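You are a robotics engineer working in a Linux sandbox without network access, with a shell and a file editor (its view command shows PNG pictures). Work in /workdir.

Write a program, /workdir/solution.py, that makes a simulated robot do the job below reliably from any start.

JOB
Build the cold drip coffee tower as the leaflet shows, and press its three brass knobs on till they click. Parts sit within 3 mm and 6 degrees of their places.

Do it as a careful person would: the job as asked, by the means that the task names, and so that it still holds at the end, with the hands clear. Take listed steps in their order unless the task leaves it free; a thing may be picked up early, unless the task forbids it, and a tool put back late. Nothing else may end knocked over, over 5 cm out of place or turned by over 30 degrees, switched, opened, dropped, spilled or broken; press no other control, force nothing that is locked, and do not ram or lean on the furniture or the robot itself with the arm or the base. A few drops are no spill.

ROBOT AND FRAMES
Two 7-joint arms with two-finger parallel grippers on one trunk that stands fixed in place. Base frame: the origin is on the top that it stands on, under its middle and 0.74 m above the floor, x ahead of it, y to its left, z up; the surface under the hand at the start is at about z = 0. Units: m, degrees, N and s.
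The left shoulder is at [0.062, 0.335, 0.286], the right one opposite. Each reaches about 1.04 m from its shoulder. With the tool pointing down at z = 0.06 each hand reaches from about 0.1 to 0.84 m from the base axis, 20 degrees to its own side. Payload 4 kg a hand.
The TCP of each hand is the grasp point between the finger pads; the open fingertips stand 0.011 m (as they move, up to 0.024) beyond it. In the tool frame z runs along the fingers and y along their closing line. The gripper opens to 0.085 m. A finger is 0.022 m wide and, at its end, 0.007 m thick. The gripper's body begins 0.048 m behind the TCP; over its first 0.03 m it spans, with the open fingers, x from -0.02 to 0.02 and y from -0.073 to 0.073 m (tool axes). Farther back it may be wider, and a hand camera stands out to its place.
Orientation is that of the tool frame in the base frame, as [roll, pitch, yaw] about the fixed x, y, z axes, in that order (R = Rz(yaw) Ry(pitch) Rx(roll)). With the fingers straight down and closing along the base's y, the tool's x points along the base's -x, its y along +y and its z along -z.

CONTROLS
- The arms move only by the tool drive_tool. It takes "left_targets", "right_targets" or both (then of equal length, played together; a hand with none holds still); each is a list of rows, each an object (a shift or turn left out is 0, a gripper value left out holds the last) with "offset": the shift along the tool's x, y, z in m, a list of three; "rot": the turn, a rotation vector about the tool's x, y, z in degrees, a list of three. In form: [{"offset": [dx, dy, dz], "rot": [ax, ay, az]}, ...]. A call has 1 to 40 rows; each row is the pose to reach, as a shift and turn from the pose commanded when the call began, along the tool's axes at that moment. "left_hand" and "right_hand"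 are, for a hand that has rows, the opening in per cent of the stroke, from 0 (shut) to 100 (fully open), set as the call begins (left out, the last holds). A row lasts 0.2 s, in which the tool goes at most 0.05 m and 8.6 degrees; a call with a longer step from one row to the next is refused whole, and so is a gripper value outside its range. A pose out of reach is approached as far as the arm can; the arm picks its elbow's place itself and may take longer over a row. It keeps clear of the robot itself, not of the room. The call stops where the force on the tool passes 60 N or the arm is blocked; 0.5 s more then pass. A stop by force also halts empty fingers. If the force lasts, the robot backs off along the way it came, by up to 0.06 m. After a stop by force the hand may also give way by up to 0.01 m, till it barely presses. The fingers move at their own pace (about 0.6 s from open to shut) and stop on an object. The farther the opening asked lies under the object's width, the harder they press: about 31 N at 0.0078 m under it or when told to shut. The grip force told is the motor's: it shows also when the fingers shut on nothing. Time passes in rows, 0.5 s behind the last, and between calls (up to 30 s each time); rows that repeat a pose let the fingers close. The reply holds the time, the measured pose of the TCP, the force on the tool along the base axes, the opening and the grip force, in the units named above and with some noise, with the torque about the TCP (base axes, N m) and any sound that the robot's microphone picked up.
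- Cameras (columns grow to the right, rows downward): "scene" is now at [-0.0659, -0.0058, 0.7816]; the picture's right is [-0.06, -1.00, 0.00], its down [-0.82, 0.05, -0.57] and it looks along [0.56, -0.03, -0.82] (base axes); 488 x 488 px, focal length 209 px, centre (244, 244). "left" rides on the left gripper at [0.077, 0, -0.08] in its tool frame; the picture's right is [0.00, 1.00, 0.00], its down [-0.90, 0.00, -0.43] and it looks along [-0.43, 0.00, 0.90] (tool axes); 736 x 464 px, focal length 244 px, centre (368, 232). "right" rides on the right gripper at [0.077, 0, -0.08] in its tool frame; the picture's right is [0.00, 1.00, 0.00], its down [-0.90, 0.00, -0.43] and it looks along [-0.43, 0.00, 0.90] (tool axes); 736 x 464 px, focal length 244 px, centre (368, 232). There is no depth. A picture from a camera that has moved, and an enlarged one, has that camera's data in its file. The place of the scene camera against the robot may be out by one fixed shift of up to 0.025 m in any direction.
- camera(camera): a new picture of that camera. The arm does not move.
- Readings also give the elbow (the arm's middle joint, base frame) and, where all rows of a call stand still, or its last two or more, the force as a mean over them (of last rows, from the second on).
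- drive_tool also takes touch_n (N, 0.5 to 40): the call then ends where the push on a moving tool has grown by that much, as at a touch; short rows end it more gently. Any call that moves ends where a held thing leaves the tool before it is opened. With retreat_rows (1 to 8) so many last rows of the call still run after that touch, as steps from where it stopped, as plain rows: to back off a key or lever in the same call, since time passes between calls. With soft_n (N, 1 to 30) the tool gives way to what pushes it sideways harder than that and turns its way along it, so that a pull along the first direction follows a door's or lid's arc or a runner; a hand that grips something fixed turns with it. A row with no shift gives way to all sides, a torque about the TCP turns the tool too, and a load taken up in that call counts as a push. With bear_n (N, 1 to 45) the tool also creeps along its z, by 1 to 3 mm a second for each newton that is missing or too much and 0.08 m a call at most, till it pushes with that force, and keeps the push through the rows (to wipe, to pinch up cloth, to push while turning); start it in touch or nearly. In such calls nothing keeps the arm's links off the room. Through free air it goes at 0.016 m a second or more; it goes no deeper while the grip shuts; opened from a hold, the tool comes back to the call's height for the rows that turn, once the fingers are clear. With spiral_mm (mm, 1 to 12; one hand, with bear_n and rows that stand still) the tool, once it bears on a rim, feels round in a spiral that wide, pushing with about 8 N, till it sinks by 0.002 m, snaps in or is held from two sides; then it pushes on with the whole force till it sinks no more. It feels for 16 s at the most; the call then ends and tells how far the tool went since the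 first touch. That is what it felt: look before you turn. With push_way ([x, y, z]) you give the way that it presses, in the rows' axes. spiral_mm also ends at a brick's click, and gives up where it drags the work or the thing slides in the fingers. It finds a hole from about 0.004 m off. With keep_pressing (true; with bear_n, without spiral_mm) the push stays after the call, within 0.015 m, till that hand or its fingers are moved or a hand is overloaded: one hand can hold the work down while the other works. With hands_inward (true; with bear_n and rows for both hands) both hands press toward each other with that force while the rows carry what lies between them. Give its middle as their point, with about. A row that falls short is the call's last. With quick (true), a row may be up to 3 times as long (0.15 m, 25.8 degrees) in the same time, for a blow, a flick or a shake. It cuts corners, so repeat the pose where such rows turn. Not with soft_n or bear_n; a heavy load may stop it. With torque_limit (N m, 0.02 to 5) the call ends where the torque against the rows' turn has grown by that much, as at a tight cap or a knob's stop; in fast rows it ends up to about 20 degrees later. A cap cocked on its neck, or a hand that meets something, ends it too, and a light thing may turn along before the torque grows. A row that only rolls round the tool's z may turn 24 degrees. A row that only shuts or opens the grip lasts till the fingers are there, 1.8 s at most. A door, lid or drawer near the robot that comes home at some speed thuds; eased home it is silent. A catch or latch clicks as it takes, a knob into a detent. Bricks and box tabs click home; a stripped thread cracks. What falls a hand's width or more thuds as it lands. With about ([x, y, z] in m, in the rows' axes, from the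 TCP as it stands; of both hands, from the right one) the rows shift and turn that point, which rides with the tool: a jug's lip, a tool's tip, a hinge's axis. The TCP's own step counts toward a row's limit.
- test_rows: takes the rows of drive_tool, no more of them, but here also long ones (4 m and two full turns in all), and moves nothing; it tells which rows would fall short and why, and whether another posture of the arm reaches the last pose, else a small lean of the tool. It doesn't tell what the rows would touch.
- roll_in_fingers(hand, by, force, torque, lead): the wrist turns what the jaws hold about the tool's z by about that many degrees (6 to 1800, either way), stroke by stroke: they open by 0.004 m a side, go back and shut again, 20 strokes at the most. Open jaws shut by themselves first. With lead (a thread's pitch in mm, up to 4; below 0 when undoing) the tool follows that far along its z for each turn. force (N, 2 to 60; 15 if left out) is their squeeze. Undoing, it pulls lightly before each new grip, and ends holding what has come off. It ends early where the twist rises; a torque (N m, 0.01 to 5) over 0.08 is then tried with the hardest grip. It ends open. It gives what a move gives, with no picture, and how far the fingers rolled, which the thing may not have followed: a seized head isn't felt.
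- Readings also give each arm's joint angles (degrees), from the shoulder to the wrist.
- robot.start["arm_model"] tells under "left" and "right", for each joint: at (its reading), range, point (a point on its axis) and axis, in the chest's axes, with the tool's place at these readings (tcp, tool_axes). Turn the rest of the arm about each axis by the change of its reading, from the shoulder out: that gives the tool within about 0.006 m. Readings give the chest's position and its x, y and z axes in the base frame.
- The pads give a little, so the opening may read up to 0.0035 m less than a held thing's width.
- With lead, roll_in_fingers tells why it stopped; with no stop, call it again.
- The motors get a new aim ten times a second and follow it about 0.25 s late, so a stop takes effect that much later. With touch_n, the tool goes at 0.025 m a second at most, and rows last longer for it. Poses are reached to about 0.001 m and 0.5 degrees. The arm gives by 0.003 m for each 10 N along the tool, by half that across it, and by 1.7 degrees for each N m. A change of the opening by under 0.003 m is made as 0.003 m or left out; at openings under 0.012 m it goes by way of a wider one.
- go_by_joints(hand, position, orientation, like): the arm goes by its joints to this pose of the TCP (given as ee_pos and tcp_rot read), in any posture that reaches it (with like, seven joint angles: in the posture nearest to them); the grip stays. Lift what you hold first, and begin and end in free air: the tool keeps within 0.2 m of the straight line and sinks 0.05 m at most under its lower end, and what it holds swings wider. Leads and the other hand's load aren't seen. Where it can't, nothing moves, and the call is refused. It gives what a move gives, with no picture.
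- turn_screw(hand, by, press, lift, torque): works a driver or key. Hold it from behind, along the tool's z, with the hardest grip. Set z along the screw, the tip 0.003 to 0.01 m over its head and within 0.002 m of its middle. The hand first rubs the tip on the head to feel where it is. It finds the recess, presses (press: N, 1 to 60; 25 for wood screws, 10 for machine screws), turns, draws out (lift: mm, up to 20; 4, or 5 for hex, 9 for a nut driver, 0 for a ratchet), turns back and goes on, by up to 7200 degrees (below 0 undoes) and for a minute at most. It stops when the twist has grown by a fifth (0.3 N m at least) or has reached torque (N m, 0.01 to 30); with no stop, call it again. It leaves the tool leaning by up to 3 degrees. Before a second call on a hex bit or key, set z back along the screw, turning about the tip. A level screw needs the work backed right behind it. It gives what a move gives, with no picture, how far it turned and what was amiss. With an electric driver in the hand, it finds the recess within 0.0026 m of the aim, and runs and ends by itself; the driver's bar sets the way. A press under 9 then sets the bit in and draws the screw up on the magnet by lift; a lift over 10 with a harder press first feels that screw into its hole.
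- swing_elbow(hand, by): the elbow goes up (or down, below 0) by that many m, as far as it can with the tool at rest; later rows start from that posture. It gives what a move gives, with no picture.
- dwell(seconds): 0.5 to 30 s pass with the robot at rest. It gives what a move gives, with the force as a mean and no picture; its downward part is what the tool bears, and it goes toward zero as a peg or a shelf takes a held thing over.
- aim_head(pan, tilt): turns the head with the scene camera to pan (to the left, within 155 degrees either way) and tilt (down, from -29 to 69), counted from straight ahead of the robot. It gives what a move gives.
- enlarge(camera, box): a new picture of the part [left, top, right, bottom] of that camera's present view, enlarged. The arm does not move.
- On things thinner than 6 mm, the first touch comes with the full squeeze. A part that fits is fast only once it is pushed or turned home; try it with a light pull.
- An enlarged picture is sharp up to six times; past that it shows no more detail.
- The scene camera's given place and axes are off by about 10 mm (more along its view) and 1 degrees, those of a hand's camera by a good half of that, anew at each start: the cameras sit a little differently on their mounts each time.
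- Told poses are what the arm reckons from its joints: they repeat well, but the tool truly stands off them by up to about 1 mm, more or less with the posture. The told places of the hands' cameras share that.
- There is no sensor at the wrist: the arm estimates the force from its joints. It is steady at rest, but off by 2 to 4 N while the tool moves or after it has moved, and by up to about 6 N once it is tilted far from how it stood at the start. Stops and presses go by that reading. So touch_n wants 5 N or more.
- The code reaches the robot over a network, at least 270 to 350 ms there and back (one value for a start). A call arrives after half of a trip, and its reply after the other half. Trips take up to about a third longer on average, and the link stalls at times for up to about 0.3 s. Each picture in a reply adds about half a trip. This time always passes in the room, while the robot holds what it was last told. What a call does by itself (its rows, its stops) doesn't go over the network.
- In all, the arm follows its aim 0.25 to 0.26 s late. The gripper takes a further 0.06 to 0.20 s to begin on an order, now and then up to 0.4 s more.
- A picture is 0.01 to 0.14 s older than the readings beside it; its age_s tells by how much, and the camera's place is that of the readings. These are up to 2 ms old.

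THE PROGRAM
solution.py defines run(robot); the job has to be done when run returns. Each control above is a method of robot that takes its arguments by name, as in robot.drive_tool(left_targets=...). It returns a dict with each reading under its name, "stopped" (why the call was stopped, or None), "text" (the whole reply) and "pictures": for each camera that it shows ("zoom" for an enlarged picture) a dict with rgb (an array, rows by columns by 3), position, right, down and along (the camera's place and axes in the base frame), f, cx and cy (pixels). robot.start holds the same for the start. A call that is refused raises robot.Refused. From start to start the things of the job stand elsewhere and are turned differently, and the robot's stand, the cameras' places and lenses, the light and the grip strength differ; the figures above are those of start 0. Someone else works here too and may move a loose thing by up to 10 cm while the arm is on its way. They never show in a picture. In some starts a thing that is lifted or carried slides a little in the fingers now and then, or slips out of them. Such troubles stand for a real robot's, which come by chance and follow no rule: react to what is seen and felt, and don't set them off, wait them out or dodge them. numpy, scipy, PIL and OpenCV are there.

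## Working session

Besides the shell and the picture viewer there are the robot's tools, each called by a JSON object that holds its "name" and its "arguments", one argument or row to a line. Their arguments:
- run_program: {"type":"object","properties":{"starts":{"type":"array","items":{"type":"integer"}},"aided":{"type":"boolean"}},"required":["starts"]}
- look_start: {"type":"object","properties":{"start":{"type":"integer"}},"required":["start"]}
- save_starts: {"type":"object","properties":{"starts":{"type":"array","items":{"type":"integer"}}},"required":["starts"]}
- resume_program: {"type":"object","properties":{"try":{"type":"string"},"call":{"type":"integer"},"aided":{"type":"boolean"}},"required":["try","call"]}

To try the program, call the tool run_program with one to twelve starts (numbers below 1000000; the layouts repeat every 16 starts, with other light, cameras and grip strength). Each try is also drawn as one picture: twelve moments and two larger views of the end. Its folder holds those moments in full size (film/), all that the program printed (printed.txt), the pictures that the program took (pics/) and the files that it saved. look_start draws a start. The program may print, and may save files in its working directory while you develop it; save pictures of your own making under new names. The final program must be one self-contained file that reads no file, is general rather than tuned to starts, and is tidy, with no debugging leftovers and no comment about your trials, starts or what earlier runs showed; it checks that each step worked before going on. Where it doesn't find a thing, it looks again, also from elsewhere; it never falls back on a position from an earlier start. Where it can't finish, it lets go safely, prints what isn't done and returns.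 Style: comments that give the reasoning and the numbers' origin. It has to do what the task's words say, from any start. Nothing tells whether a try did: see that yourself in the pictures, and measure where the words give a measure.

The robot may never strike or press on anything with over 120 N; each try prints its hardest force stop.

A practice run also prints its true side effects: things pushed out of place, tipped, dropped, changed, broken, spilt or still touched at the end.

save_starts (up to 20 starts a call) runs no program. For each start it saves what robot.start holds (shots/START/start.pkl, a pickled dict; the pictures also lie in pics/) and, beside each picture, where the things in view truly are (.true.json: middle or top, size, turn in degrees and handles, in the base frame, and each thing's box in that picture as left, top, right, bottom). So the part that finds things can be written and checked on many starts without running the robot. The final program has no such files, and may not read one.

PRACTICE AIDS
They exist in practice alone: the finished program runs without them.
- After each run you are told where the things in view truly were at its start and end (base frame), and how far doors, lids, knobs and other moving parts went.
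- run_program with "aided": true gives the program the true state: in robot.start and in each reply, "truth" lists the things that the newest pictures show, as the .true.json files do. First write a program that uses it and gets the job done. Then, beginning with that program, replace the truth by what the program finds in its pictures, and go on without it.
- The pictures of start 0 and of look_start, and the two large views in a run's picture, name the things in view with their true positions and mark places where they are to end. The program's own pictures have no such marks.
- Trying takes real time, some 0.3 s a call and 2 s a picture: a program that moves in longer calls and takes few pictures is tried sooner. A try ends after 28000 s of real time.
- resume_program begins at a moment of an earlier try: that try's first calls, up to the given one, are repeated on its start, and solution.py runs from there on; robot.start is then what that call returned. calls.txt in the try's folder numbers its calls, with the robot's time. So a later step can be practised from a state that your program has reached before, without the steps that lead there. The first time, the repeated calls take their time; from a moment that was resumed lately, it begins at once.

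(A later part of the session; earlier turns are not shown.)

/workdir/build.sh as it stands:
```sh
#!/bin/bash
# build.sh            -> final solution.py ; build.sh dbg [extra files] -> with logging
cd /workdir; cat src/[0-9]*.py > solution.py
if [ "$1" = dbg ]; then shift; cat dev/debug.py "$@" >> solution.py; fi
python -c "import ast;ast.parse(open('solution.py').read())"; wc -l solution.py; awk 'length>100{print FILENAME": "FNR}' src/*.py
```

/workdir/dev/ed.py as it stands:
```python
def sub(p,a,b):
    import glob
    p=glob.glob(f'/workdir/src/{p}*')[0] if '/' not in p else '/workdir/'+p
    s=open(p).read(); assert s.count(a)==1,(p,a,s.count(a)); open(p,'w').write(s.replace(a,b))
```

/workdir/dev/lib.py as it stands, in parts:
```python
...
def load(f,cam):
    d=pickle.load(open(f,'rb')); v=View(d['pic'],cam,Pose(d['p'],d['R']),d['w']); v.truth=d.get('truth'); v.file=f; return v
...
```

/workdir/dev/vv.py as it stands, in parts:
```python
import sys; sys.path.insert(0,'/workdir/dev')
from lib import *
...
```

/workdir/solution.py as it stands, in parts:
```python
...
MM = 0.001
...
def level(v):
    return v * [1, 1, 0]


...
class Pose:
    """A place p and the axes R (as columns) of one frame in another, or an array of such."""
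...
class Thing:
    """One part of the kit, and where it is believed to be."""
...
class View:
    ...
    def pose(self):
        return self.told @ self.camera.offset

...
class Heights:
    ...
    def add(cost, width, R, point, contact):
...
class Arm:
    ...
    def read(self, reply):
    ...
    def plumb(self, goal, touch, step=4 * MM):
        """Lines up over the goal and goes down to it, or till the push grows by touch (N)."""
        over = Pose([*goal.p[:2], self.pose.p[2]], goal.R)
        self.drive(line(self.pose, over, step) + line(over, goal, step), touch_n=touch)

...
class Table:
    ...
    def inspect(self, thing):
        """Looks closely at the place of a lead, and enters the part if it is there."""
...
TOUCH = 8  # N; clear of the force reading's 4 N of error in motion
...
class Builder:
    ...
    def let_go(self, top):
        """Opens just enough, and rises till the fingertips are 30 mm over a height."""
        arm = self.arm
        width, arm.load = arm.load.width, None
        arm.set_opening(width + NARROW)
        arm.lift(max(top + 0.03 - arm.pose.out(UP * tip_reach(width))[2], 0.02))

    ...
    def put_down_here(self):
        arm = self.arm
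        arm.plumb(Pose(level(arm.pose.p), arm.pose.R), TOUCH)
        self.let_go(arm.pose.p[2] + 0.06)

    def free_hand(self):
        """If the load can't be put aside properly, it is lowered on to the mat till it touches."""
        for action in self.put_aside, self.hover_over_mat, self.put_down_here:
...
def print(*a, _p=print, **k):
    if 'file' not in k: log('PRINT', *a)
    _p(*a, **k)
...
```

```bash
cd /workdir; cat > /tmp/e3.py <<'EOF'
import sys; sys.path.insert(0,'/workdir/dev')
from ed import sub
sub('80','''        arm.plumb(Pose(level(arm.pose.p), arm.pose.R), TOUCH)
        self.let_go(arm.pose.p[2] + 0.06)
''','''        arm.plumb(Pose(level(arm.pose.p), arm.pose.R), TOUCH)
        lead = Thing(arm.load.shape, arm.pose @ arm.load.pose)
        self.let_go(arm.pose.p[2] + 0.06)
        self.table.inspect(lead)
''')
EOF
python /tmp/e3.py; ./build.sh; cd dev; OMP_NUM_THREADS=1 python mock.py 3,4,0,0 2>&1 | tail -3; cd ..; python - <<'EOF'
import ast,re,collections
s=open('solution.py').read(); t=ast.parse(s)
words=collections.Counter(re.findall(r'[A-Za-z_]\w*',s))
names=set()
for n in ast.walk(t):
    if isinstance(n,(ast.FunctionDef,ast.ClassDef)): names.add(n.name)
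    if isinstance(n,ast.Name) and isinstance(n.ctx,ast.Store): names.add(n.id)
    if isinstance(n,ast.Attribute) and isinstance(n.ctx,ast.Store): names.add(n.attr)
    if isinstance(n,ast.alias): names.add(n.asname or n.name)
print([n for n in names if words[n]<2])
for f in ast.walk(t):
    if isinstance(f,ast.FunctionDef):
        st={n.id for n in ast.walk(f) if isinstance(n,ast.Name) and isinstance(n.ctx,ast.Store)}|{a.arg for a in f.args.args}
        ld={n.id for n in ast.walk(f) if isinstance(n,ast.Name) and isinstance(n.ctx,ast.Load)}
        if st-ld-{'_','self'}: print(f.name,st-ld-{'_','self'})
print(len(re.findall(r'\n\n\n\n',s)))
EOF
grep -n -i "trial\|start [0-9]\|debug\|todo\|practice" solution.py; sed -n '/^TOUCH/,/def recover/p' solution.py; uptime
```

```text
1867 solution.py
3,4,0,0 6 86 {'stretch': (0.46, 0.68), 'twist': (0.0, 0.0), 'bend': (48.88, 89.55), 'roll': (-69.31, 16.94)}
aside ok None
['__getitem__', '__matmul__']
1
676:        trial = Thing(thing.shape, pose)
677:        refine(trial, views, slack, others, frame)
678:        merit = support(trial, views, others)
683:                thing.pose = trial.pose
TOUCH = 8  # N; clear of the force reading's 4 N of error in motion
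# A part goes in from 1.5 mm off. If it stands on a rim twice, the places round about are tried,
# in mm along and across the pads. They go farther along, as the camera looks that way.
PROBES = [(0, 0), (0, 0), (2.5, 0), (-2.5, 0), (5, 0), (-5, 0), *product((1.2, -1.2), (2, -2))]
SWINGS, SLIDES = (0, -6, 6, -12, 12, -25, 25, -40, 40), (0, 5, 10, 16)  # first guesses: degrees, mm
IN_FINGERS = [1.5 * MM, 1 * MM, 4 * MM, 0.7, 2.5, 1]  # slack of a held part, about such a guess
EASY, FAIR = 8, 18  # costs of a plan: upright and with some room; a quarter turn and room
TRIES = 10  # for each step, counting those that only stand a fallen part up again


class Builder:
    def __init__(self, robot):
        self.arm = Arm(robot)
        self.table = Table(self.arm)
        self.troubles = Mishap, robot.Refused
        self.clicks = 0  # how many had been heard when the last part was picked up

    def prepare(self):
        """Learns what stands where. If that fails it begins afresh, from other places."""
        self.arm.park_left_arm()
        for shift in 0, 0.03, -0.03:
            try:
                self.arm.go_home()
                return self.table.explore(shift)
            except self.troubles as mishap:
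                print(f'survey: {mishap}')
                self.arm.camera.set_error(np.zeros(6))
                self.table = Table(self.arm)
        raise Mishap('the kit could not be surveyed')

    def build(self):
        self.prepare()
        for step in STEPS:
            self.insist(step)
            if step.shape is KNOB:
                self.press(self.table.tower[-1])

    def insist(self, step):
        trouble, tries = None, 0
        while tries < TRIES:
            tries += 1
            try:
                if trouble is not None and self.recover(step, trouble):
                    return
                trouble = None
                if self.attempt(step):
                    return
            except self.troubles as mishap:
                print(f'{step.shape.name}: {mishap}')
                trouble = self.arm.pose.p
                tries += 2 * isinstance(mishap, Lost)  # a search of the whole table is slow
        raise Mishap(f'the {step.shape.name} could not be fitted')

    def recover(self, step, place):
 04:31:14 up 18:39,  0 users,  load average: 0.38, 0.20, 0.15
```

```bash
cd /workdir; python - <<'EOF'
import glob
for i,f in enumerate(sorted(glob.glob('src/[0-9]*.py'))):
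    s=open(f).read().strip('\n')+'\n'
    open(f,'w').write(('\n\n' if i else '')+s)
import sys; sys.path.insert(0,'dev')
from ed import sub
sub('80','''SWINGS, SLIDES = (0, -6, 6, -12, 12, -25, 25, -40, 40), (0, 5, 10, 16)  # first guesses: degrees, mm
IN_FINGERS = [1.5 * MM, 1 * MM, 4 * MM, 0.7, 2.5, 1]  # slack of a held part, about such a guess
''','''# First guesses at how a held part has moved (degrees, mm), and its slack about such a guess.
SWINGS, SLIDES = (0, -6, 6, -12, 12, -25, 25, -40, 40), (0, 5, 10, 16)
IN_FINGERS = [1.5 * MM, 1 * MM, 4 * MM, 0.7, 2.5, 1]
''')
s=open('src/40_vision.py').read().replace('trial','guess'); open('src/40_vision.py','w').write(s)
EOF
./build.sh; grep -n "guess" src/40_vision.py; grep -B3 -A2 "^# -----" solution.py | head -60; rm -rf src_v024; cp -r src src_v024; cp solution.py solution_v024.py; md5sum solution.py
```

```text
1868 solution.py
229:        guess = Thing(thing.shape, pose)
230:        refine(guess, views, slack, others, frame)
231:        merit = support(guess, views, others)
236:                thing.pose = guess.pose
EAST, NORTH, UP = np.eye(3)


# ------------------------------------------------------------------------------------ geometry

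def norm(v):
--
    return Pose([pose.p for pose in poses], np.array([pose.R for pose in poses]))


# ------------------------------------------------------------------------------------- the kit

MAT = 8 * MM  # top of the mat that the kit is laid out on; the table is z = 0
--
        return self.shape.hides(points, points + UP * 0.1 * MM)


# ------------------------------------------------------------------------------------ the hand

STROKE = 0.085
--
    return np.vstack(points)


# -------------------------------------------------------------------------------------- seeing

# The share of a part's edges that the pictures must bear out: for a lead to be followed, for a
--
    return points[cKDTree(points).query_ball_point(points, 0.02, return_length=True) > 4]


# ----------------------------------------------------------------------------------- searching

TILE = 0.064  # within such a square a part looks much the same from a camera 0.3 m away
--
    return found


# ------------------------------------------------------------------------------ reach and room

SHOULDER = np.array([0.062, -0.335, 0.286])
--
    return line(start, way[0], ROW_RISE) + way, line(way[-1], goal, ROW_RISE)


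# --------------------------------------------------------------------------------------- grips

# The fingers open 8 mm a side to take a part that stands and could be knocked over, and 4.5 mm
--
                        start, goals[g])


# ------------------------------------------------------------------------------------- the arm

class Mishap(Exception):
--
HOME_JOINTS = [11, 10, 0, 80, 0, 90, -56]


# ----------------------------------------------------------------------------------- the table
b1e48a863b110b20b5c3af45cce7235c  solution.py
```

{"name": "run_program", "arguments": {
  "starts": [112,113,114,115,116,117,118,119,120,121]
}}

```text
start 112: the program ran to its end; ended at 634 s after 297 calls; force stops 0; side effects: none; picture: runs/024_start112/film.png
truly, at the start (base frame, m): long post middle [0.626, -0.364, 0.071], turned 135.0 degrees; short post middle [0.322, -0.06, 0.061], turned 135.0 degrees; long post middle [0.587, -0.325, 0.071], turned 135.0 degrees; short post middle [0.283, -0.021, 0.061], turned 135.0 degrees; long post middle [0.548, -0.286, 0.071], turned 135.0 degrees; short post middle [0.244, 0.018, 0.061], turned 135.0 degrees; tower shelf middle [0.755, -0.334, 0.027], turned 135.0 degrees; tower shelf middle [0.271, 0.151, 0.027], turned 135.0 degrees; coffee beaker middle [0.454, -0.278, 0.047], turned -99.0 degrees; amber grounds cup middle [0.59, -0.242, 0.039], turned 109.0 degrees; spreader sieve middle [0.656, -0.028, 0.037], turned 55.0 degrees; blue water bowl middle [0.481, 0.064, 0.046], turned 135.0 degrees; valve needle middle [0.407, -0.003, 0.045], turned 135.0 degrees; bowl lid middle [0.463, 0.163, 0.022], turned 111.0 degrees; brass knob middle [0.404, 0.044, 0.018], turned -45.0 degrees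; brass knob middle [0.342, -0.098, 0.018], turned 107.0 degrees
truly, at the end (base frame, m): long post middle [0.478, -0.062, 0.091], turned 90.0 degrees; short post middle [0.546, -0.13, 0.191], turned 110.0 degrees; long post middle [0.546, -0.13, 0.091], turned 89.0 degrees; short post middle [0.478, -0.062, 0.191], turned 81.0 degrees; long post middle [0.477, -0.131, 0.091], turned -179.0 degrees; short post middle [0.476, -0.131, 0.191], turned 70.0 degrees; tower shelf middle [0.5, -0.108, 0.133], turned 135.0 degrees; tower shelf middle [0.501, -0.107, 0.227], turned 135.0 degrees; coffee beaker middle [0.51, -0.099, 0.065], turned -100.0 degrees; amber grounds cup middle [0.509, -0.1, 0.153], turned 124.0 degrees; spreader sieve middle [0.509, -0.1, 0.17], turned 51.0 degrees; blue water bowl middle [0.509, -0.098, 0.254], turned 120.0 degrees; valve needle middle [0.508, -0.096, 0.255], turned 120.0 degrees; bowl lid middle [0.509, -0.098, 0.299], turned 86.0 degrees; brass knob middle [0.546, -0.13, 0.242], turned 40.0 degrees; brass knob middle [0.478, -0.062, 0.242], turned 62.0 degrees
The tower is built.

start 113: the program ran to its end; ended at 633 s after 298 calls; force stops 0; side effects: none; picture: runs/024_start113/film.png
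truly, at the start (base frame, m): long post middle [0.555, -0.293, 0.071], turned 135.0 degrees; short post middle [0.251, 0.011, 0.061], turned 135.0 degrees; long post middle [0.516, -0.254, 0.071], turned 135.0 degrees; short post middle [0.212, 0.05, 0.061], turned 135.0 degrees; long post middle [0.477, -0.216, 0.071], turned 135.0 degrees; short post middle [0.173, 0.088, 0.061], turned 135.0 degrees; tower shelf middle [0.685, -0.263, 0.027], turned 135.0 degrees; tower shelf middle [0.2, 0.221, 0.027], turned 135.0 degrees; coffee beaker middle [0.578, -0.002, 0.05], turned 14.0 degrees; amber grounds cup middle [0.552, -0.157, 0.039], turned 132.0 degrees; spreader sieve middle [0.686, -0.041, 0.037], turned 60.0 degrees; blue water bowl middle [0.41, 0.134, 0.046], turned 135.0 degrees; valve needle middle [0.336, 0.067, 0.045], turned 135.0 degrees; bowl lid middle [0.523, 0.091, 0.022], turned 161.0 degrees; brass knob middle [0.296, 0.116, 0.018], turned 30.0 degrees; brass knob middle [0.323, 0.022, 0.018], turned -179.0 degrees
truly, at the end (base frame, m): long post middle [0.475, -0.06, 0.091], turned 80.0 degrees; short post middle [0.406, -0.061, 0.191], turned 80.0 degrees; long post middle [0.406, -0.061, 0.091], turned -170.0 degrees; short post middle [0.407, 0.009, 0.191], turned 90.0 degrees; long post middle [0.407, 0.009, 0.091], turned -120.0 degrees; short post middle [0.476, -0.06, 0.191], turned 99.0 degrees; tower shelf middle [0.43, -0.037, 0.133], turned 135.0 degrees; tower shelf middle [0.431, -0.036, 0.227], turned 135.0 degrees; coffee beaker middle [0.44, -0.028, 0.065], turned 19.0 degrees; amber grounds cup middle [0.439, -0.028, 0.153], turned 147.0 degrees; spreader sieve middle [0.438, -0.029, 0.17], turned 65.0 degrees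; blue water bowl middle [0.439, -0.027, 0.254], turned 120.0 degrees; valve needle middle [0.439, -0.027, 0.255], turned 120.0 degrees; bowl lid middle [0.439, -0.027, 0.299], turned 156.0 degrees; brass knob middle [0.406, -0.061, 0.242], turned -5.0 degrees; brass knob middle [0.476, -0.06, 0.242], turned 136.0 degrees
The tower is built.

start 114: the program ran to its end; ended at 641 s after 297 calls; force stops 0; side effects: none; picture: runs/024_start114/film.png
truly, at the start (base frame, m): long post middle [0.591, -0.399, 0.071], turned 135.0 degrees; short post middle [0.286, -0.095, 0.061], turned 135.0 degrees; long post middle [0.552, -0.361, 0.071], turned 135.0 degrees; short post middle [0.247, -0.057, 0.061], turned 135.0 degrees; long post middle [0.513, -0.322, 0.071], turned 135.0 degrees; short post middle [0.209, -0.018, 0.061], turned 135.0 degrees; tower shelf middle [0.72, -0.369, 0.027], turned 135.0 degrees; tower shelf middle [0.235, 0.115, 0.027], turned 135.0 degrees; coffee beaker middle [0.636, -0.092, 0.05], turned 51.0 degrees; amber grounds cup middle [0.746, -0.203, 0.039], turned -29.0 degrees; spreader sieve middle [0.589, -0.225, 0.037], turned -32.0 degrees; blue water bowl middle [0.489, -0.008, 0.046], turned 140.0 degrees; valve needle middle [0.371, -0.039, 0.045], turned 135.0 degrees; bowl lid middle [0.127, 0.076, 0.022], turned -134.0 degrees; brass knob middle [0.347, -0.078, 0.018], turned -32.0 degrees; brass knob middle [0.376, 0.041, 0.018], turned 107.0 degrees
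truly, at the end (base frame, m): long post middle [0.441, -0.167, 0.091], turned -170.0 degrees; short post middle [0.511, -0.165, 0.191], turned 110.0 degrees; long post middle [0.511, -0.165, 0.091], turned 100.0 degrees; short post middle [0.443, -0.097, 0.191], turned 81.0 degrees; long post middle [0.443, -0.098, 0.091], turned 90.0 degrees; short post middle [0.441, -0.167, 0.191], turned 64.0 degrees; tower shelf middle [0.465, -0.143, 0.133], turned 135.0 degrees; tower shelf middle [0.466, -0.143, 0.227], turned 135.0 degrees; coffee beaker middle [0.475, -0.134, 0.065], turned 57.0 degrees; amber grounds cup middle [0.474, -0.135, 0.153], turned -15.0 degrees; spreader sieve middle [0.474, -0.135, 0.17], turned -16.0 degrees; blue water bowl middle [0.475, -0.134, 0.254], turned 145.0 degrees; valve needle middle [0.476, -0.133, 0.255], turned 111.0 degrees; bowl lid middle [0.475, -0.134, 0.299], turned 161.0 degrees; brass knob middle [0.511, -0.165, 0.242], turned -116.0 degrees; brass knob middle [0.441, -0.167, 0.242], turned 52.0 degrees
The tower is built.

start 115: the program ran to its end; ended at 733 s after 324 calls; force stops 0; side effects: none; picture: runs/024_start115/film.png
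truly, at the start (base frame, m): long post middle [0.626, -0.364, 0.071], turned 135.0 degrees; short post middle [0.322, -0.06, 0.061], turned 135.0 degrees; long post middle [0.587, -0.325, 0.071], turned 135.0 degrees; short post middle [0.283, -0.021, 0.061], turned 135.0 degrees; long post middle [0.548, -0.286, 0.071], turned 135.0 degrees; short post middle [0.244, 0.018, 0.061], turned 135.0 degrees; tower shelf middle [0.755, -0.334, 0.027], turned 135.0 degrees; tower shelf middle [0.271, 0.151, 0.027], turned 135.0 degrees; coffee beaker middle [0.443, -0.228, 0.05], turned 103.0 degrees; amber grounds cup middle [0.804, -0.201, 0.039], turned 8.0 degrees; spreader sieve middle [0.572, -0.218, 0.037], turned 11.0 degrees; blue water bowl middle [0.481, 0.064, 0.046], turned 135.0 degrees; valve needle middle [0.407, -0.003, 0.045], turned 135.0 degrees; bowl lid middle [0.363, 0.211, 0.022], turned 8.0 degrees; brass knob middle [0.315, 0.018, 0.018], turned 9.0 degrees; brass knob middle [0.356, -0.026, 0.018], turned 101.0 degrees
truly, at the end (base frame, m): long post middle [0.477, -0.132, 0.091], turned 180.0 degrees; short post middle [0.477, -0.131, 0.191], turned 89.0 degrees; long post middle [0.546, -0.13, 0.091], turned 100.0 degrees; short post middle [0.478, -0.062, 0.191], turned 81.0 degrees; long post middle [0.478, -0.062, 0.091], turned 90.0 degrees; short post middle [0.546, -0.13, 0.191], turned 100.0 degrees; tower shelf middle [0.5, -0.108, 0.133], turned 135.0 degrees; tower shelf middle [0.501, -0.107, 0.227], turned 135.0 degrees; coffee beaker middle [0.51, -0.099, 0.065], turned 107.0 degrees; amber grounds cup middle [0.509, -0.099, 0.153], turned 23.0 degrees; spreader sieve middle [0.509, -0.1, 0.17], turned 36.0 degrees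; blue water bowl middle [0.51, -0.098, 0.254], turned 119.0 degrees; valve needle middle [0.51, -0.097, 0.255], turned 140.0 degrees; bowl lid middle [0.51, -0.098, 0.299], turned -27.0 degrees; brass knob middle [0.478, -0.062, 0.242], turned 44.0 degrees; brass knob middle [0.477, -0.131, 0.242], turned 75.0 degrees
short post: it slipped out of the fingers
The tower is built.

start 116: the program ran to its end; ended at 663 s after 298 calls; force stops 0; side effects: none; picture: runs/024_start116/film.png
truly, at the start (base frame, m): long post middle [0.626, -0.364, 0.071], turned 135.0 degrees; short post middle [0.322, -0.06, 0.061], turned 135.0 degrees; long post middle [0.587, -0.325, 0.071], turned 135.0 degrees; short post middle [0.283, -0.021, 0.061], turned 135.0 degrees; long post middle [0.548, -0.286, 0.071], turned 135.0 degrees; short post middle [0.244, 0.018, 0.061], turned 135.0 degrees; tower shelf middle [0.755, -0.334, 0.027], turned 135.0 degrees; tower shelf middle [0.271, 0.151, 0.027], turned 135.0 degrees; coffee beaker middle [0.752, -0.194, 0.05], turned 138.0 degrees; amber grounds cup middle [0.651, -0.027, 0.039], turned -111.0 degrees; spreader sieve middle [0.615, -0.262, 0.037], turned -74.0 degrees; blue water bowl middle [0.427, 0.085, 0.046], turned -35.0 degrees; valve needle middle [0.407, -0.003, 0.045], turned 135.0 degrees; bowl lid middle [0.449, 0.19, 0.022], turned -20.0 degrees; brass knob middle [0.293, 0.049, 0.018], turned 31.0 degrees; brass knob middle [0.378, -0.114, 0.018], turned -9.0 degrees
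truly, at the end (base frame, m): long post middle [0.477, -0.131, 0.091], turned -180.0 degrees; short post middle [0.546, -0.13, 0.191], turned 109.0 degrees; long post middle [0.478, -0.062, 0.091], turned 90.0 degrees; short post middle [0.478, -0.062, 0.191], turned 81.0 degrees; long post middle [0.546, -0.13, 0.091], turned 90.0 degrees; short post middle [0.477, -0.131, 0.191], turned 76.0 degrees; tower shelf middle [0.501, -0.107, 0.133], turned 135.0 degrees; tower shelf middle [0.501, -0.107, 0.227], turned 135.0 degrees; coffee beaker middle [0.51, -0.098, 0.065], turned 153.0 degrees; amber grounds cup middle [0.51, -0.099, 0.153], turned -116.0 degrees; spreader sieve middle [0.51, -0.099, 0.17], turned -59.0 degrees; blue water bowl middle [0.509, -0.099, 0.254], turned -60.0 degrees; valve needle middle [0.511, -0.098, 0.255], turned 121.0 degrees; bowl lid middle [0.509, -0.099, 0.299], turned -49.0 degrees; brass knob middle [0.477, -0.131, 0.242], turned -75.0 degrees; brass knob middle [0.546, -0.13, 0.242], turned -115.0 degrees
The tower is built.

start 117: the program ran to its end; ended at 748 s after 320 calls; force stops 0; side effects: none; picture: runs/024_start117/film.png
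truly, at the start (base frame, m): long post middle [0.626, -0.364, 0.071], turned 135.0 degrees; short post middle [0.322, -0.06, 0.061], turned 135.0 degrees; long post middle [0.587, -0.325, 0.071], turned 135.0 degrees; short post middle [0.283, -0.021, 0.061], turned 135.0 degrees; long post middle [0.548, -0.286, 0.071], turned 135.0 degrees; short post middle [0.244, 0.018, 0.061], turned 135.0 degrees; tower shelf middle [0.755, -0.334, 0.027], turned 135.0 degrees; tower shelf middle [0.271, 0.151, 0.027], turned 135.0 degrees; coffee beaker middle [0.662, -0.177, 0.05], turned 32.0 degrees; amber grounds cup middle [0.802, -0.211, 0.039], turned -155.0 degrees; spreader sieve middle [0.453, -0.243, 0.037], turned -90.0 degrees; blue water bowl middle [0.44, 0.108, 0.046], turned -156.0 degrees; valve needle middle [0.407, -0.003, 0.045], turned 135.0 degrees; bowl lid middle [0.37, -0.168, 0.022], turned -86.0 degrees; brass knob middle [0.477, 0.016, 0.018], turned -6.0 degrees; brass knob middle [0.35, 0.097, 0.018], turned 94.0 degrees
truly, at the end (base frame, m): long post middle [0.546, -0.13, 0.091], turned 101.0 degrees; short post middle [0.477, -0.131, 0.191], turned 70.0 degrees; long post middle [0.478, -0.062, 0.091], turned 90.0 degrees; short post middle [0.546, -0.13, 0.191], turned 99.0 degrees; long post middle [0.477, -0.131, 0.091], turned 180.0 degrees; short post middle [0.478, -0.062, 0.191], turned 80.0 degrees; tower shelf middle [0.501, -0.107, 0.133], turned 135.0 degrees; tower shelf middle [0.501, -0.107, 0.227], turned 135.0 degrees; coffee beaker middle [0.51, -0.098, 0.065], turned 34.0 degrees; amber grounds cup middle [0.509, -0.099, 0.153], turned -140.0 degrees; spreader sieve middle [0.51, -0.099, 0.17], turned -75.0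 degrees; blue water bowl middle [0.509, -0.098, 0.254], turned 179.0 degrees; valve needle middle [0.509, -0.098, 0.255], turned 119.0 degrees; bowl lid middle [0.51, -0.099, 0.299], turned -90.0 degrees; brass knob middle [0.546, -0.13, 0.242], turned -42.0 degrees; brass knob middle [0.478, -0.062, 0.242], turned 68.0 degrees
beaker: it is no longer where it was
The tower is built.

start 118: the program ran to its end; ended at 774 s after 338 calls; force stops 0; side effects: none; picture: runs/024_start118/film.png
truly, at the start (base frame, m): long post middle [0.59, -0.329, 0.071], turned 135.0 degrees; short post middle [0.286, -0.025, 0.061], turned 135.0 degrees; long post middle [0.552, -0.29, 0.071], turned 135.0 degrees; short post middle [0.247, 0.014, 0.061], turned 135.0 degrees; long post middle [0.513, -0.251, 0.071], turned 135.0 degrees; short post middle [0.209, 0.053, 0.061], turned 135.0 degrees; tower shelf middle [0.72, -0.298, 0.027], turned 135.0 degrees; tower shelf middle [0.235, 0.186, 0.027], turned 135.0 degrees; coffee beaker middle [0.492, -0.326, 0.046], turned -49.0 degrees; amber grounds cup middle [0.428, -0.224, 0.039], turned 0.0 degrees; spreader sieve middle [0.643, 0.023, 0.035], turned -119.0 degrees; blue water bowl middle [0.428, 0.074, 0.046], turned -94.0 degrees; valve needle middle [0.371, 0.032, 0.045], turned 135.0 degrees; bowl lid middle [0.533, 0.109, 0.022], turned 174.0 degrees; brass knob middle [0.35, 0.002, 0.018], turned 149.0 degrees; brass knob middle [0.399, 0.144, 0.018], turned -152.0 degrees
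truly, at the end (base frame, m): long post middle [0.441, -0.096, 0.091], turned 179.0 degrees; short post middle [0.511, -0.094, 0.191], turned 110.0 degrees; long post middle [0.442, -0.027, 0.091], turned 90.0 degrees; short post middle [0.443, -0.027, 0.191], turned 81.0 degrees; long post middle [0.511, -0.094, 0.091], turned 91.0 degrees; short post middle [0.441, -0.096, 0.191], turned 80.0 degrees; tower shelf middle [0.465, -0.072, 0.133], turned 135.0 degrees; tower shelf middle [0.466, -0.072, 0.227], turned 135.0 degrees; coffee beaker middle [0.475, -0.063, 0.065], turned -54.0 degrees; amber grounds cup middle [0.474, -0.063, 0.153], turned 16.0 degrees; spreader sieve middle [0.475, -0.063, 0.17], turned -155.0 degrees; blue water bowl middle [0.474, -0.063, 0.254], turned -101.0 degrees; valve needle middle [0.476, -0.063, 0.255], turned 119.0 degrees; bowl lid middle [0.475, -0.063, 0.299], turned 168.0 degrees; brass knob middle [0.511, -0.094, 0.242], turned 95.0 degrees; brass knob middle [0.441, -0.096, 0.242], turned -147.0 degrees
sieve: it is not seen in its place
bowl: it slipped out of the fingers
The tower is built.

start 119: the program ran to its end; ended at 710 s after 323 calls; force stops 0; side effects: none; picture: runs/024_start119/film.png
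truly, at the start (base frame, m): long post middle [0.626, -0.364, 0.071], turned 135.0 degrees; short post middle [0.322, -0.06, 0.061], turned 135.0 degrees; long post middle [0.587, -0.325, 0.071], turned 135.0 degrees; short post middle [0.283, -0.021, 0.061], turned 135.0 degrees; long post middle [0.548, -0.286, 0.071], turned 135.0 degrees; short post middle [0.244, 0.018, 0.061], turned 135.0 degrees; tower shelf middle [0.755, -0.334, 0.027], turned 135.0 degrees; tower shelf middle [0.271, 0.151, 0.027], turned 135.0 degrees; coffee beaker middle [0.673, -0.054, 0.05], turned -176.0 degrees; amber grounds cup middle [0.617, -0.195, 0.039], turned 52.0 degrees; spreader sieve middle [0.432, -0.262, 0.033], turned 57.0 degrees; blue water bowl middle [0.421, 0.067, 0.046], turned -102.0 degrees; valve needle middle [0.407, -0.003, 0.045], turned 135.0 degrees; bowl lid middle [0.37, 0.203, 0.022], turned 62.0 degrees; brass knob middle [0.301, 0.055, 0.018], turned 124.0 degrees; brass knob middle [0.359, 0.113, 0.018], turned -180.0 degrees
truly, at the end (base frame, m): long post middle [0.546, -0.13, 0.091], turned 100.0 degrees; short post middle [0.477, -0.131, 0.191], turned 70.0 degrees; long post middle [0.478, -0.062, 0.091], turned 90.0 degrees; short post middle [0.546, -0.13, 0.191], turned 99.0 degrees; long post middle [0.477, -0.132, 0.091], turned -173.0 degrees; short post middle [0.478, -0.062, 0.191], turned 80.0 degrees; tower shelf middle [0.5, -0.107, 0.133], turned 135.0 degrees; tower shelf middle [0.501, -0.107, 0.227], turned 135.0 degrees; coffee beaker middle [0.51, -0.098, 0.065], turned -171.0 degrees; amber grounds cup middle [0.508, -0.099, 0.153], turned 58.0 degrees; spreader sieve middle [0.508, -0.099, 0.17], turned 62.0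 degrees; blue water bowl middle [0.509, -0.098, 0.254], turned -127.0 degrees; valve needle middle [0.509, -0.098, 0.255], turned 120.0 degrees; bowl lid middle [0.51, -0.098, 0.299], turned 27.0 degrees; brass knob middle [0.477, -0.131, 0.242], turned 78.0 degrees; brass knob middle [0.478, -0.062, 0.242], turned -115.0 degrees
cup: it slipped out of the fingers
The tower is built.

start 120: the program ran to its end; ended at 664 s after 297 calls; force stops 0; side effects: none; picture: runs/024_start120/film.png
truly, at the start (base frame, m): long post middle [0.591, -0.399, 0.071], turned 135.0 degrees; short post middle [0.286, -0.095, 0.061], turned 135.0 degrees; long post middle [0.552, -0.361, 0.071], turned 135.0 degrees; short post middle [0.247, -0.057, 0.061], turned 135.0 degrees; long post middle [0.513, -0.322, 0.071], turned 135.0 degrees; short post middle [0.209, -0.018, 0.061], turned 135.0 degrees; tower shelf middle [0.72, -0.369, 0.027], turned 135.0 degrees; tower shelf middle [0.235, 0.115, 0.027], turned 135.0 degrees; coffee beaker middle [0.598, -0.124, 0.05], turned -130.0 degrees; amber grounds cup middle [0.639, -0.199, 0.039], turned 41.0 degrees; spreader sieve middle [0.752, -0.261, 0.037], turned 64.0 degrees; blue water bowl middle [0.445, 0.028, 0.046], turned 135.0 degrees; valve needle middle [0.371, -0.039, 0.045], turned 135.0 degrees; bowl lid middle [0.389, 0.092, 0.022], turned 135.0 degrees; brass knob middle [0.296, 0.011, 0.018], turned 112.0 degrees; brass knob middle [0.326, -0.026, 0.018], turned -85.0 degrees
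truly, at the end (base frame, m): long post middle [0.441, -0.167, 0.091], turned -170.0 degrees; short post middle [0.511, -0.165, 0.191], turned 109.0 degrees; long post middle [0.51, -0.165, 0.091], turned 90.0 degrees; short post middle [0.443, -0.097, 0.191], turned 80.0 degrees; long post middle [0.443, -0.098, 0.091], turned 90.0 degrees; short post middle [0.441, -0.166, 0.191], turned 69.0 degrees; tower shelf middle [0.465, -0.142, 0.133], turned 135.0 degrees; tower shelf middle [0.466, -0.142, 0.227], turned 135.0 degrees; coffee beaker middle [0.475, -0.134, 0.065], turned -95.0 degrees; amber grounds cup middle [0.474, -0.134, 0.153], turned 55.0 degrees; spreader sieve middle [0.474, -0.135, 0.17], turned 88.0 degrees; blue water bowl middle [0.473, -0.133, 0.254], turned 119.0 degrees; valve needle middle [0.475, -0.134, 0.255], turned 120.0 degrees; bowl lid middle [0.474, -0.133, 0.299], turned 110.0 degrees; brass knob middle [0.441, -0.166, 0.242], turned 67.0 degrees; brass knob middle [0.443, -0.097, 0.242], turned -89.0 degrees
The tower is built.

start 121: the program ran to its end; ended at 669 s after 310 calls; force stops 0; side effects: none; picture: runs/024_start121/film.png
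truly, at the start (base frame, m): long post middle [0.626, -0.364, 0.071], turned 135.0 degrees; short post middle [0.322, -0.06, 0.061], turned 135.0 degrees; long post middle [0.587, -0.325, 0.071], turned 135.0 degrees; short post middle [0.283, -0.021, 0.061], turned 135.0 degrees; long post middle [0.548, -0.286, 0.071], turned 135.0 degrees; short post middle [0.244, 0.018, 0.061], turned 135.0 degrees; tower shelf middle [0.755, -0.334, 0.027], turned 135.0 degrees; tower shelf middle [0.271, 0.151, 0.027], turned 135.0 degrees; coffee beaker middle [0.594, -0.229, 0.05], turned 114.0 degrees; amber grounds cup middle [0.813, -0.177, 0.039], turned 156.0 degrees; spreader sieve middle [0.658, -0.019, 0.037], turned 154.0 degrees; blue water bowl middle [0.481, 0.064, 0.046], turned 135.0 degrees; valve needle middle [0.407, -0.003, 0.045], turned 135.0 degrees; bowl lid middle [0.408, 0.169, 0.022], turned 58.0 degrees; brass knob middle [0.369, -0.013, 0.018], turned -20.0 degrees; brass knob middle [0.4, -0.052, 0.018], turned 44.0 degrees
truly, at the end (base frame, m): long post middle [0.477, -0.131, 0.091], turned -179.0 degrees; short post middle [0.478, -0.063, 0.191], turned 80.0 degrees; long post middle [0.478, -0.062, 0.091], turned 89.0 degrees; short post middle [0.546, -0.13, 0.191], turned 110.0 degrees; long post middle [0.546, -0.13, 0.091], turned 87.0 degrees; short post middle [0.477, -0.131, 0.191], turned 69.0 degrees; tower shelf middle [0.501, -0.107, 0.133], turned 135.0 degrees; tower shelf middle [0.501, -0.108, 0.227], turned 135.0 degrees; coffee beaker middle [0.51, -0.1, 0.065], turned 135.0 degrees; amber grounds cup middle [0.508, -0.099, 0.153], turned 153.0 degrees; spreader sieve middle [0.509, -0.1, 0.17], turned 169.0 degrees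; blue water bowl middle [0.51, -0.1, 0.254], turned 120.0 degrees; valve needle middle [0.51, -0.1, 0.255], turned 121.0 degrees; bowl lid middle [0.511, -0.1, 0.299], turned 23.0 degrees; brass knob middle [0.477, -0.131, 0.242], turned -176.0 degrees; brass knob middle [0.478, -0.062, 0.242], turned -13.0 degrees
beaker: it slipped out of the fingers
needle: it is not seen in its place
The tower is built.
```

```bash
cd /workdir && md5sum solution.py solution_v024.py && wc -l solution.py && python3 -c "import ast;ast.parse(open('solution.py').read());print('parses')" && grep -n -E "open\(|truth|imwrite|pickle|np\.load|np\.save" solution.py; ls runs | grep 024; for d in runs/024_*; do echo "== $d"; cat $d/printed.txt | tail -n 12; done
```

```text
b1e48a863b110b20b5c3af45cce7235c  solution.py
b1e48a863b110b20b5c3af45cce7235c  solution_v024.py
1868 solution.py
parses
024_start112
024_start113
024_start114
024_start115
024_start116
024_start117
024_start118
024_start119
024_start120
024_start121
== runs/024_start112
The tower is built.
== runs/024_start113
The tower is built.
== runs/024_start114
The tower is built.
== runs/024_start115
short post: it slipped out of the fingers
The tower is built.
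== runs/024_start116
The tower is built.
== runs/024_start117
beaker: it is no longer where it was
The tower is built.
== runs/024_start118
sieve: it is not seen in its place
bowl: it slipped out of the fingers
The tower is built.
== runs/024_start119
cup: it slipped out of the fingers
The tower is built.
== runs/024_start120
The tower is built.
== runs/024_start121
beaker: it slipped out of the fingers
needle: it is not seen in its place
The tower is built.
```

View /workdir/runs/024_start121/film.png

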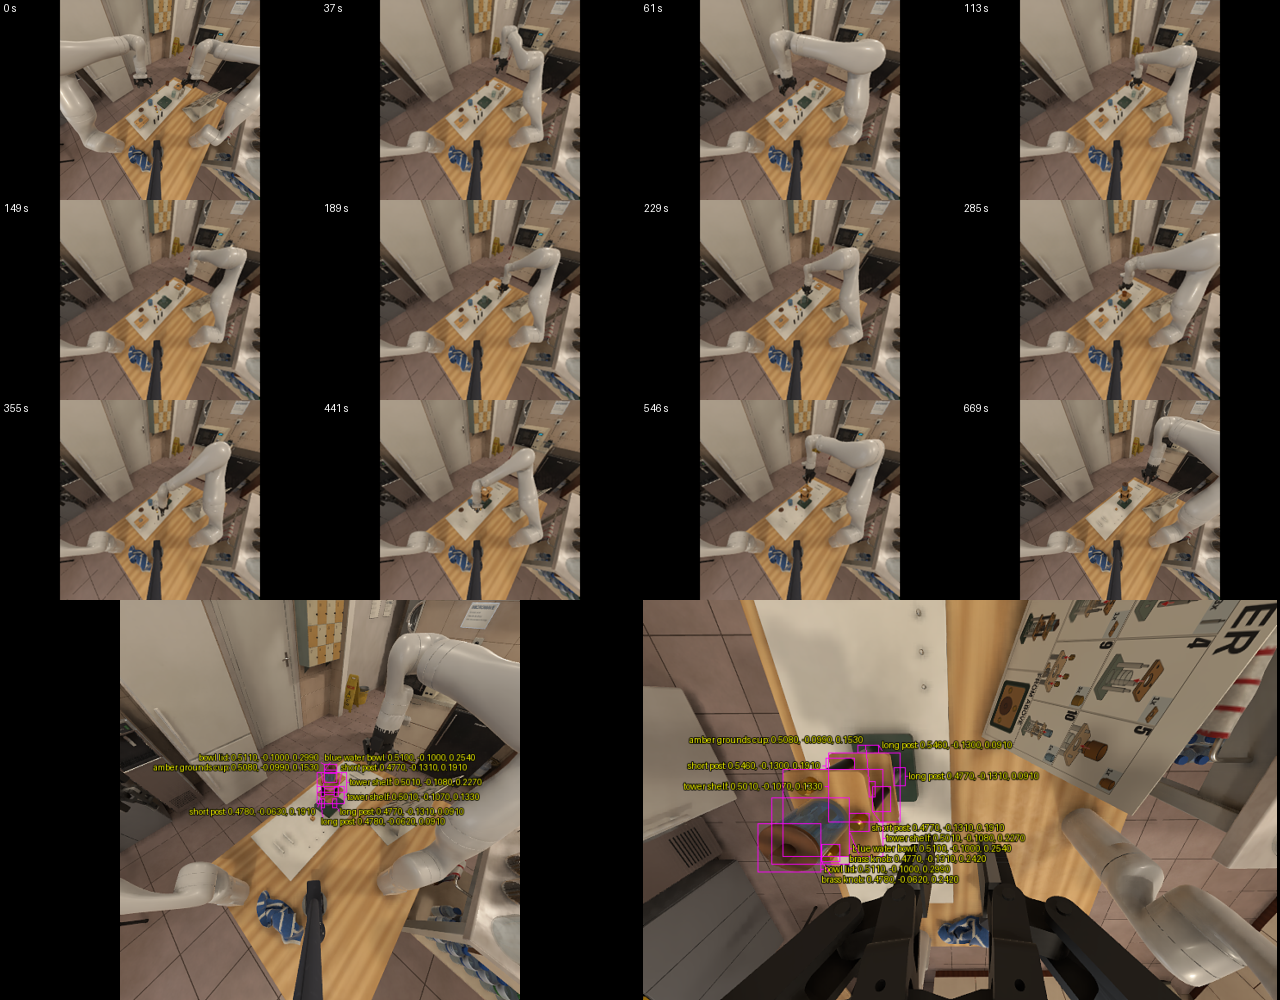

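View /workdir/runs/024_start118/film.png

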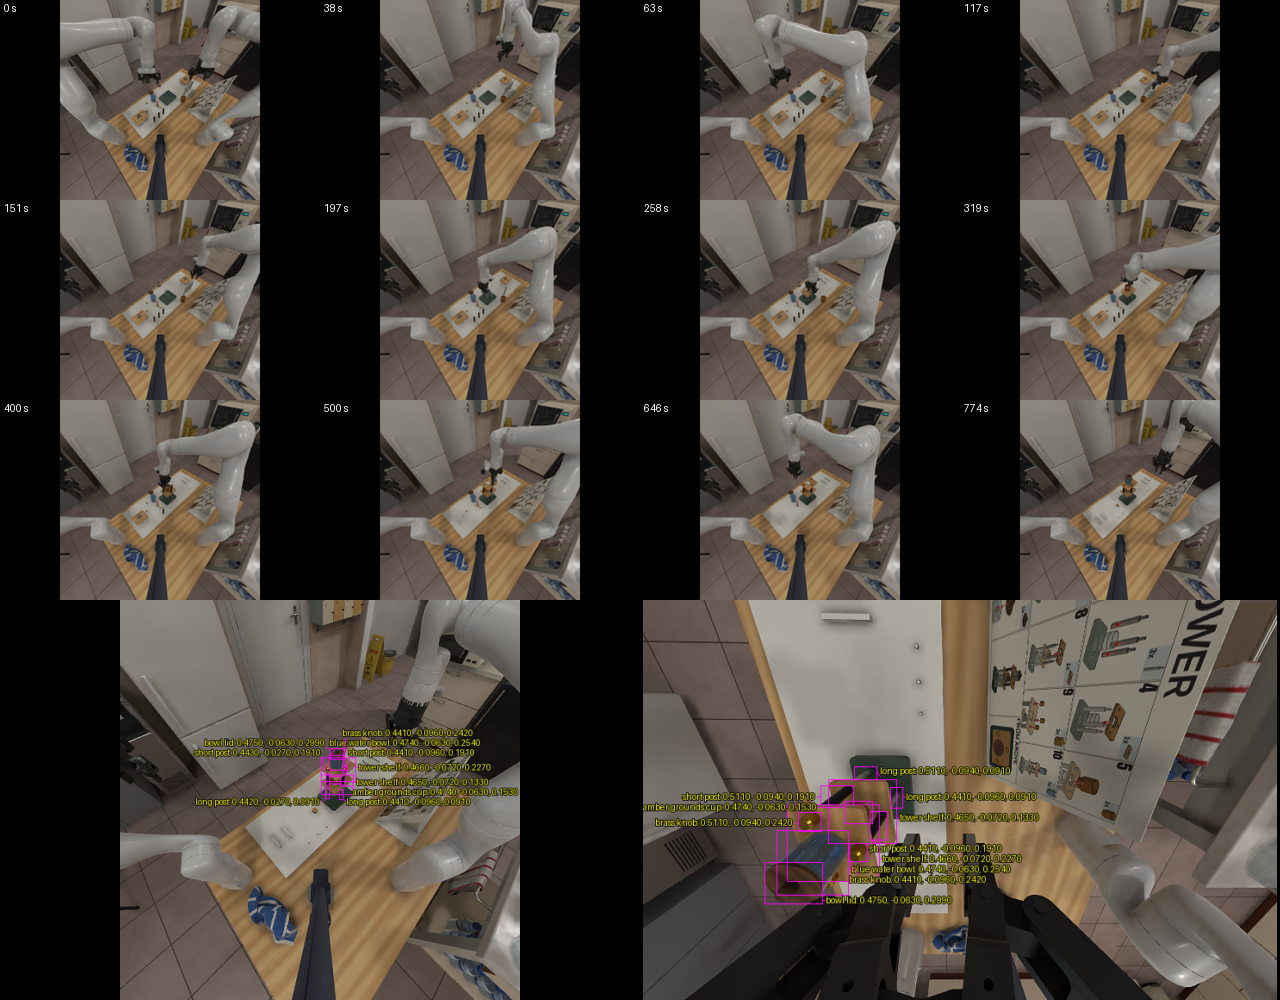

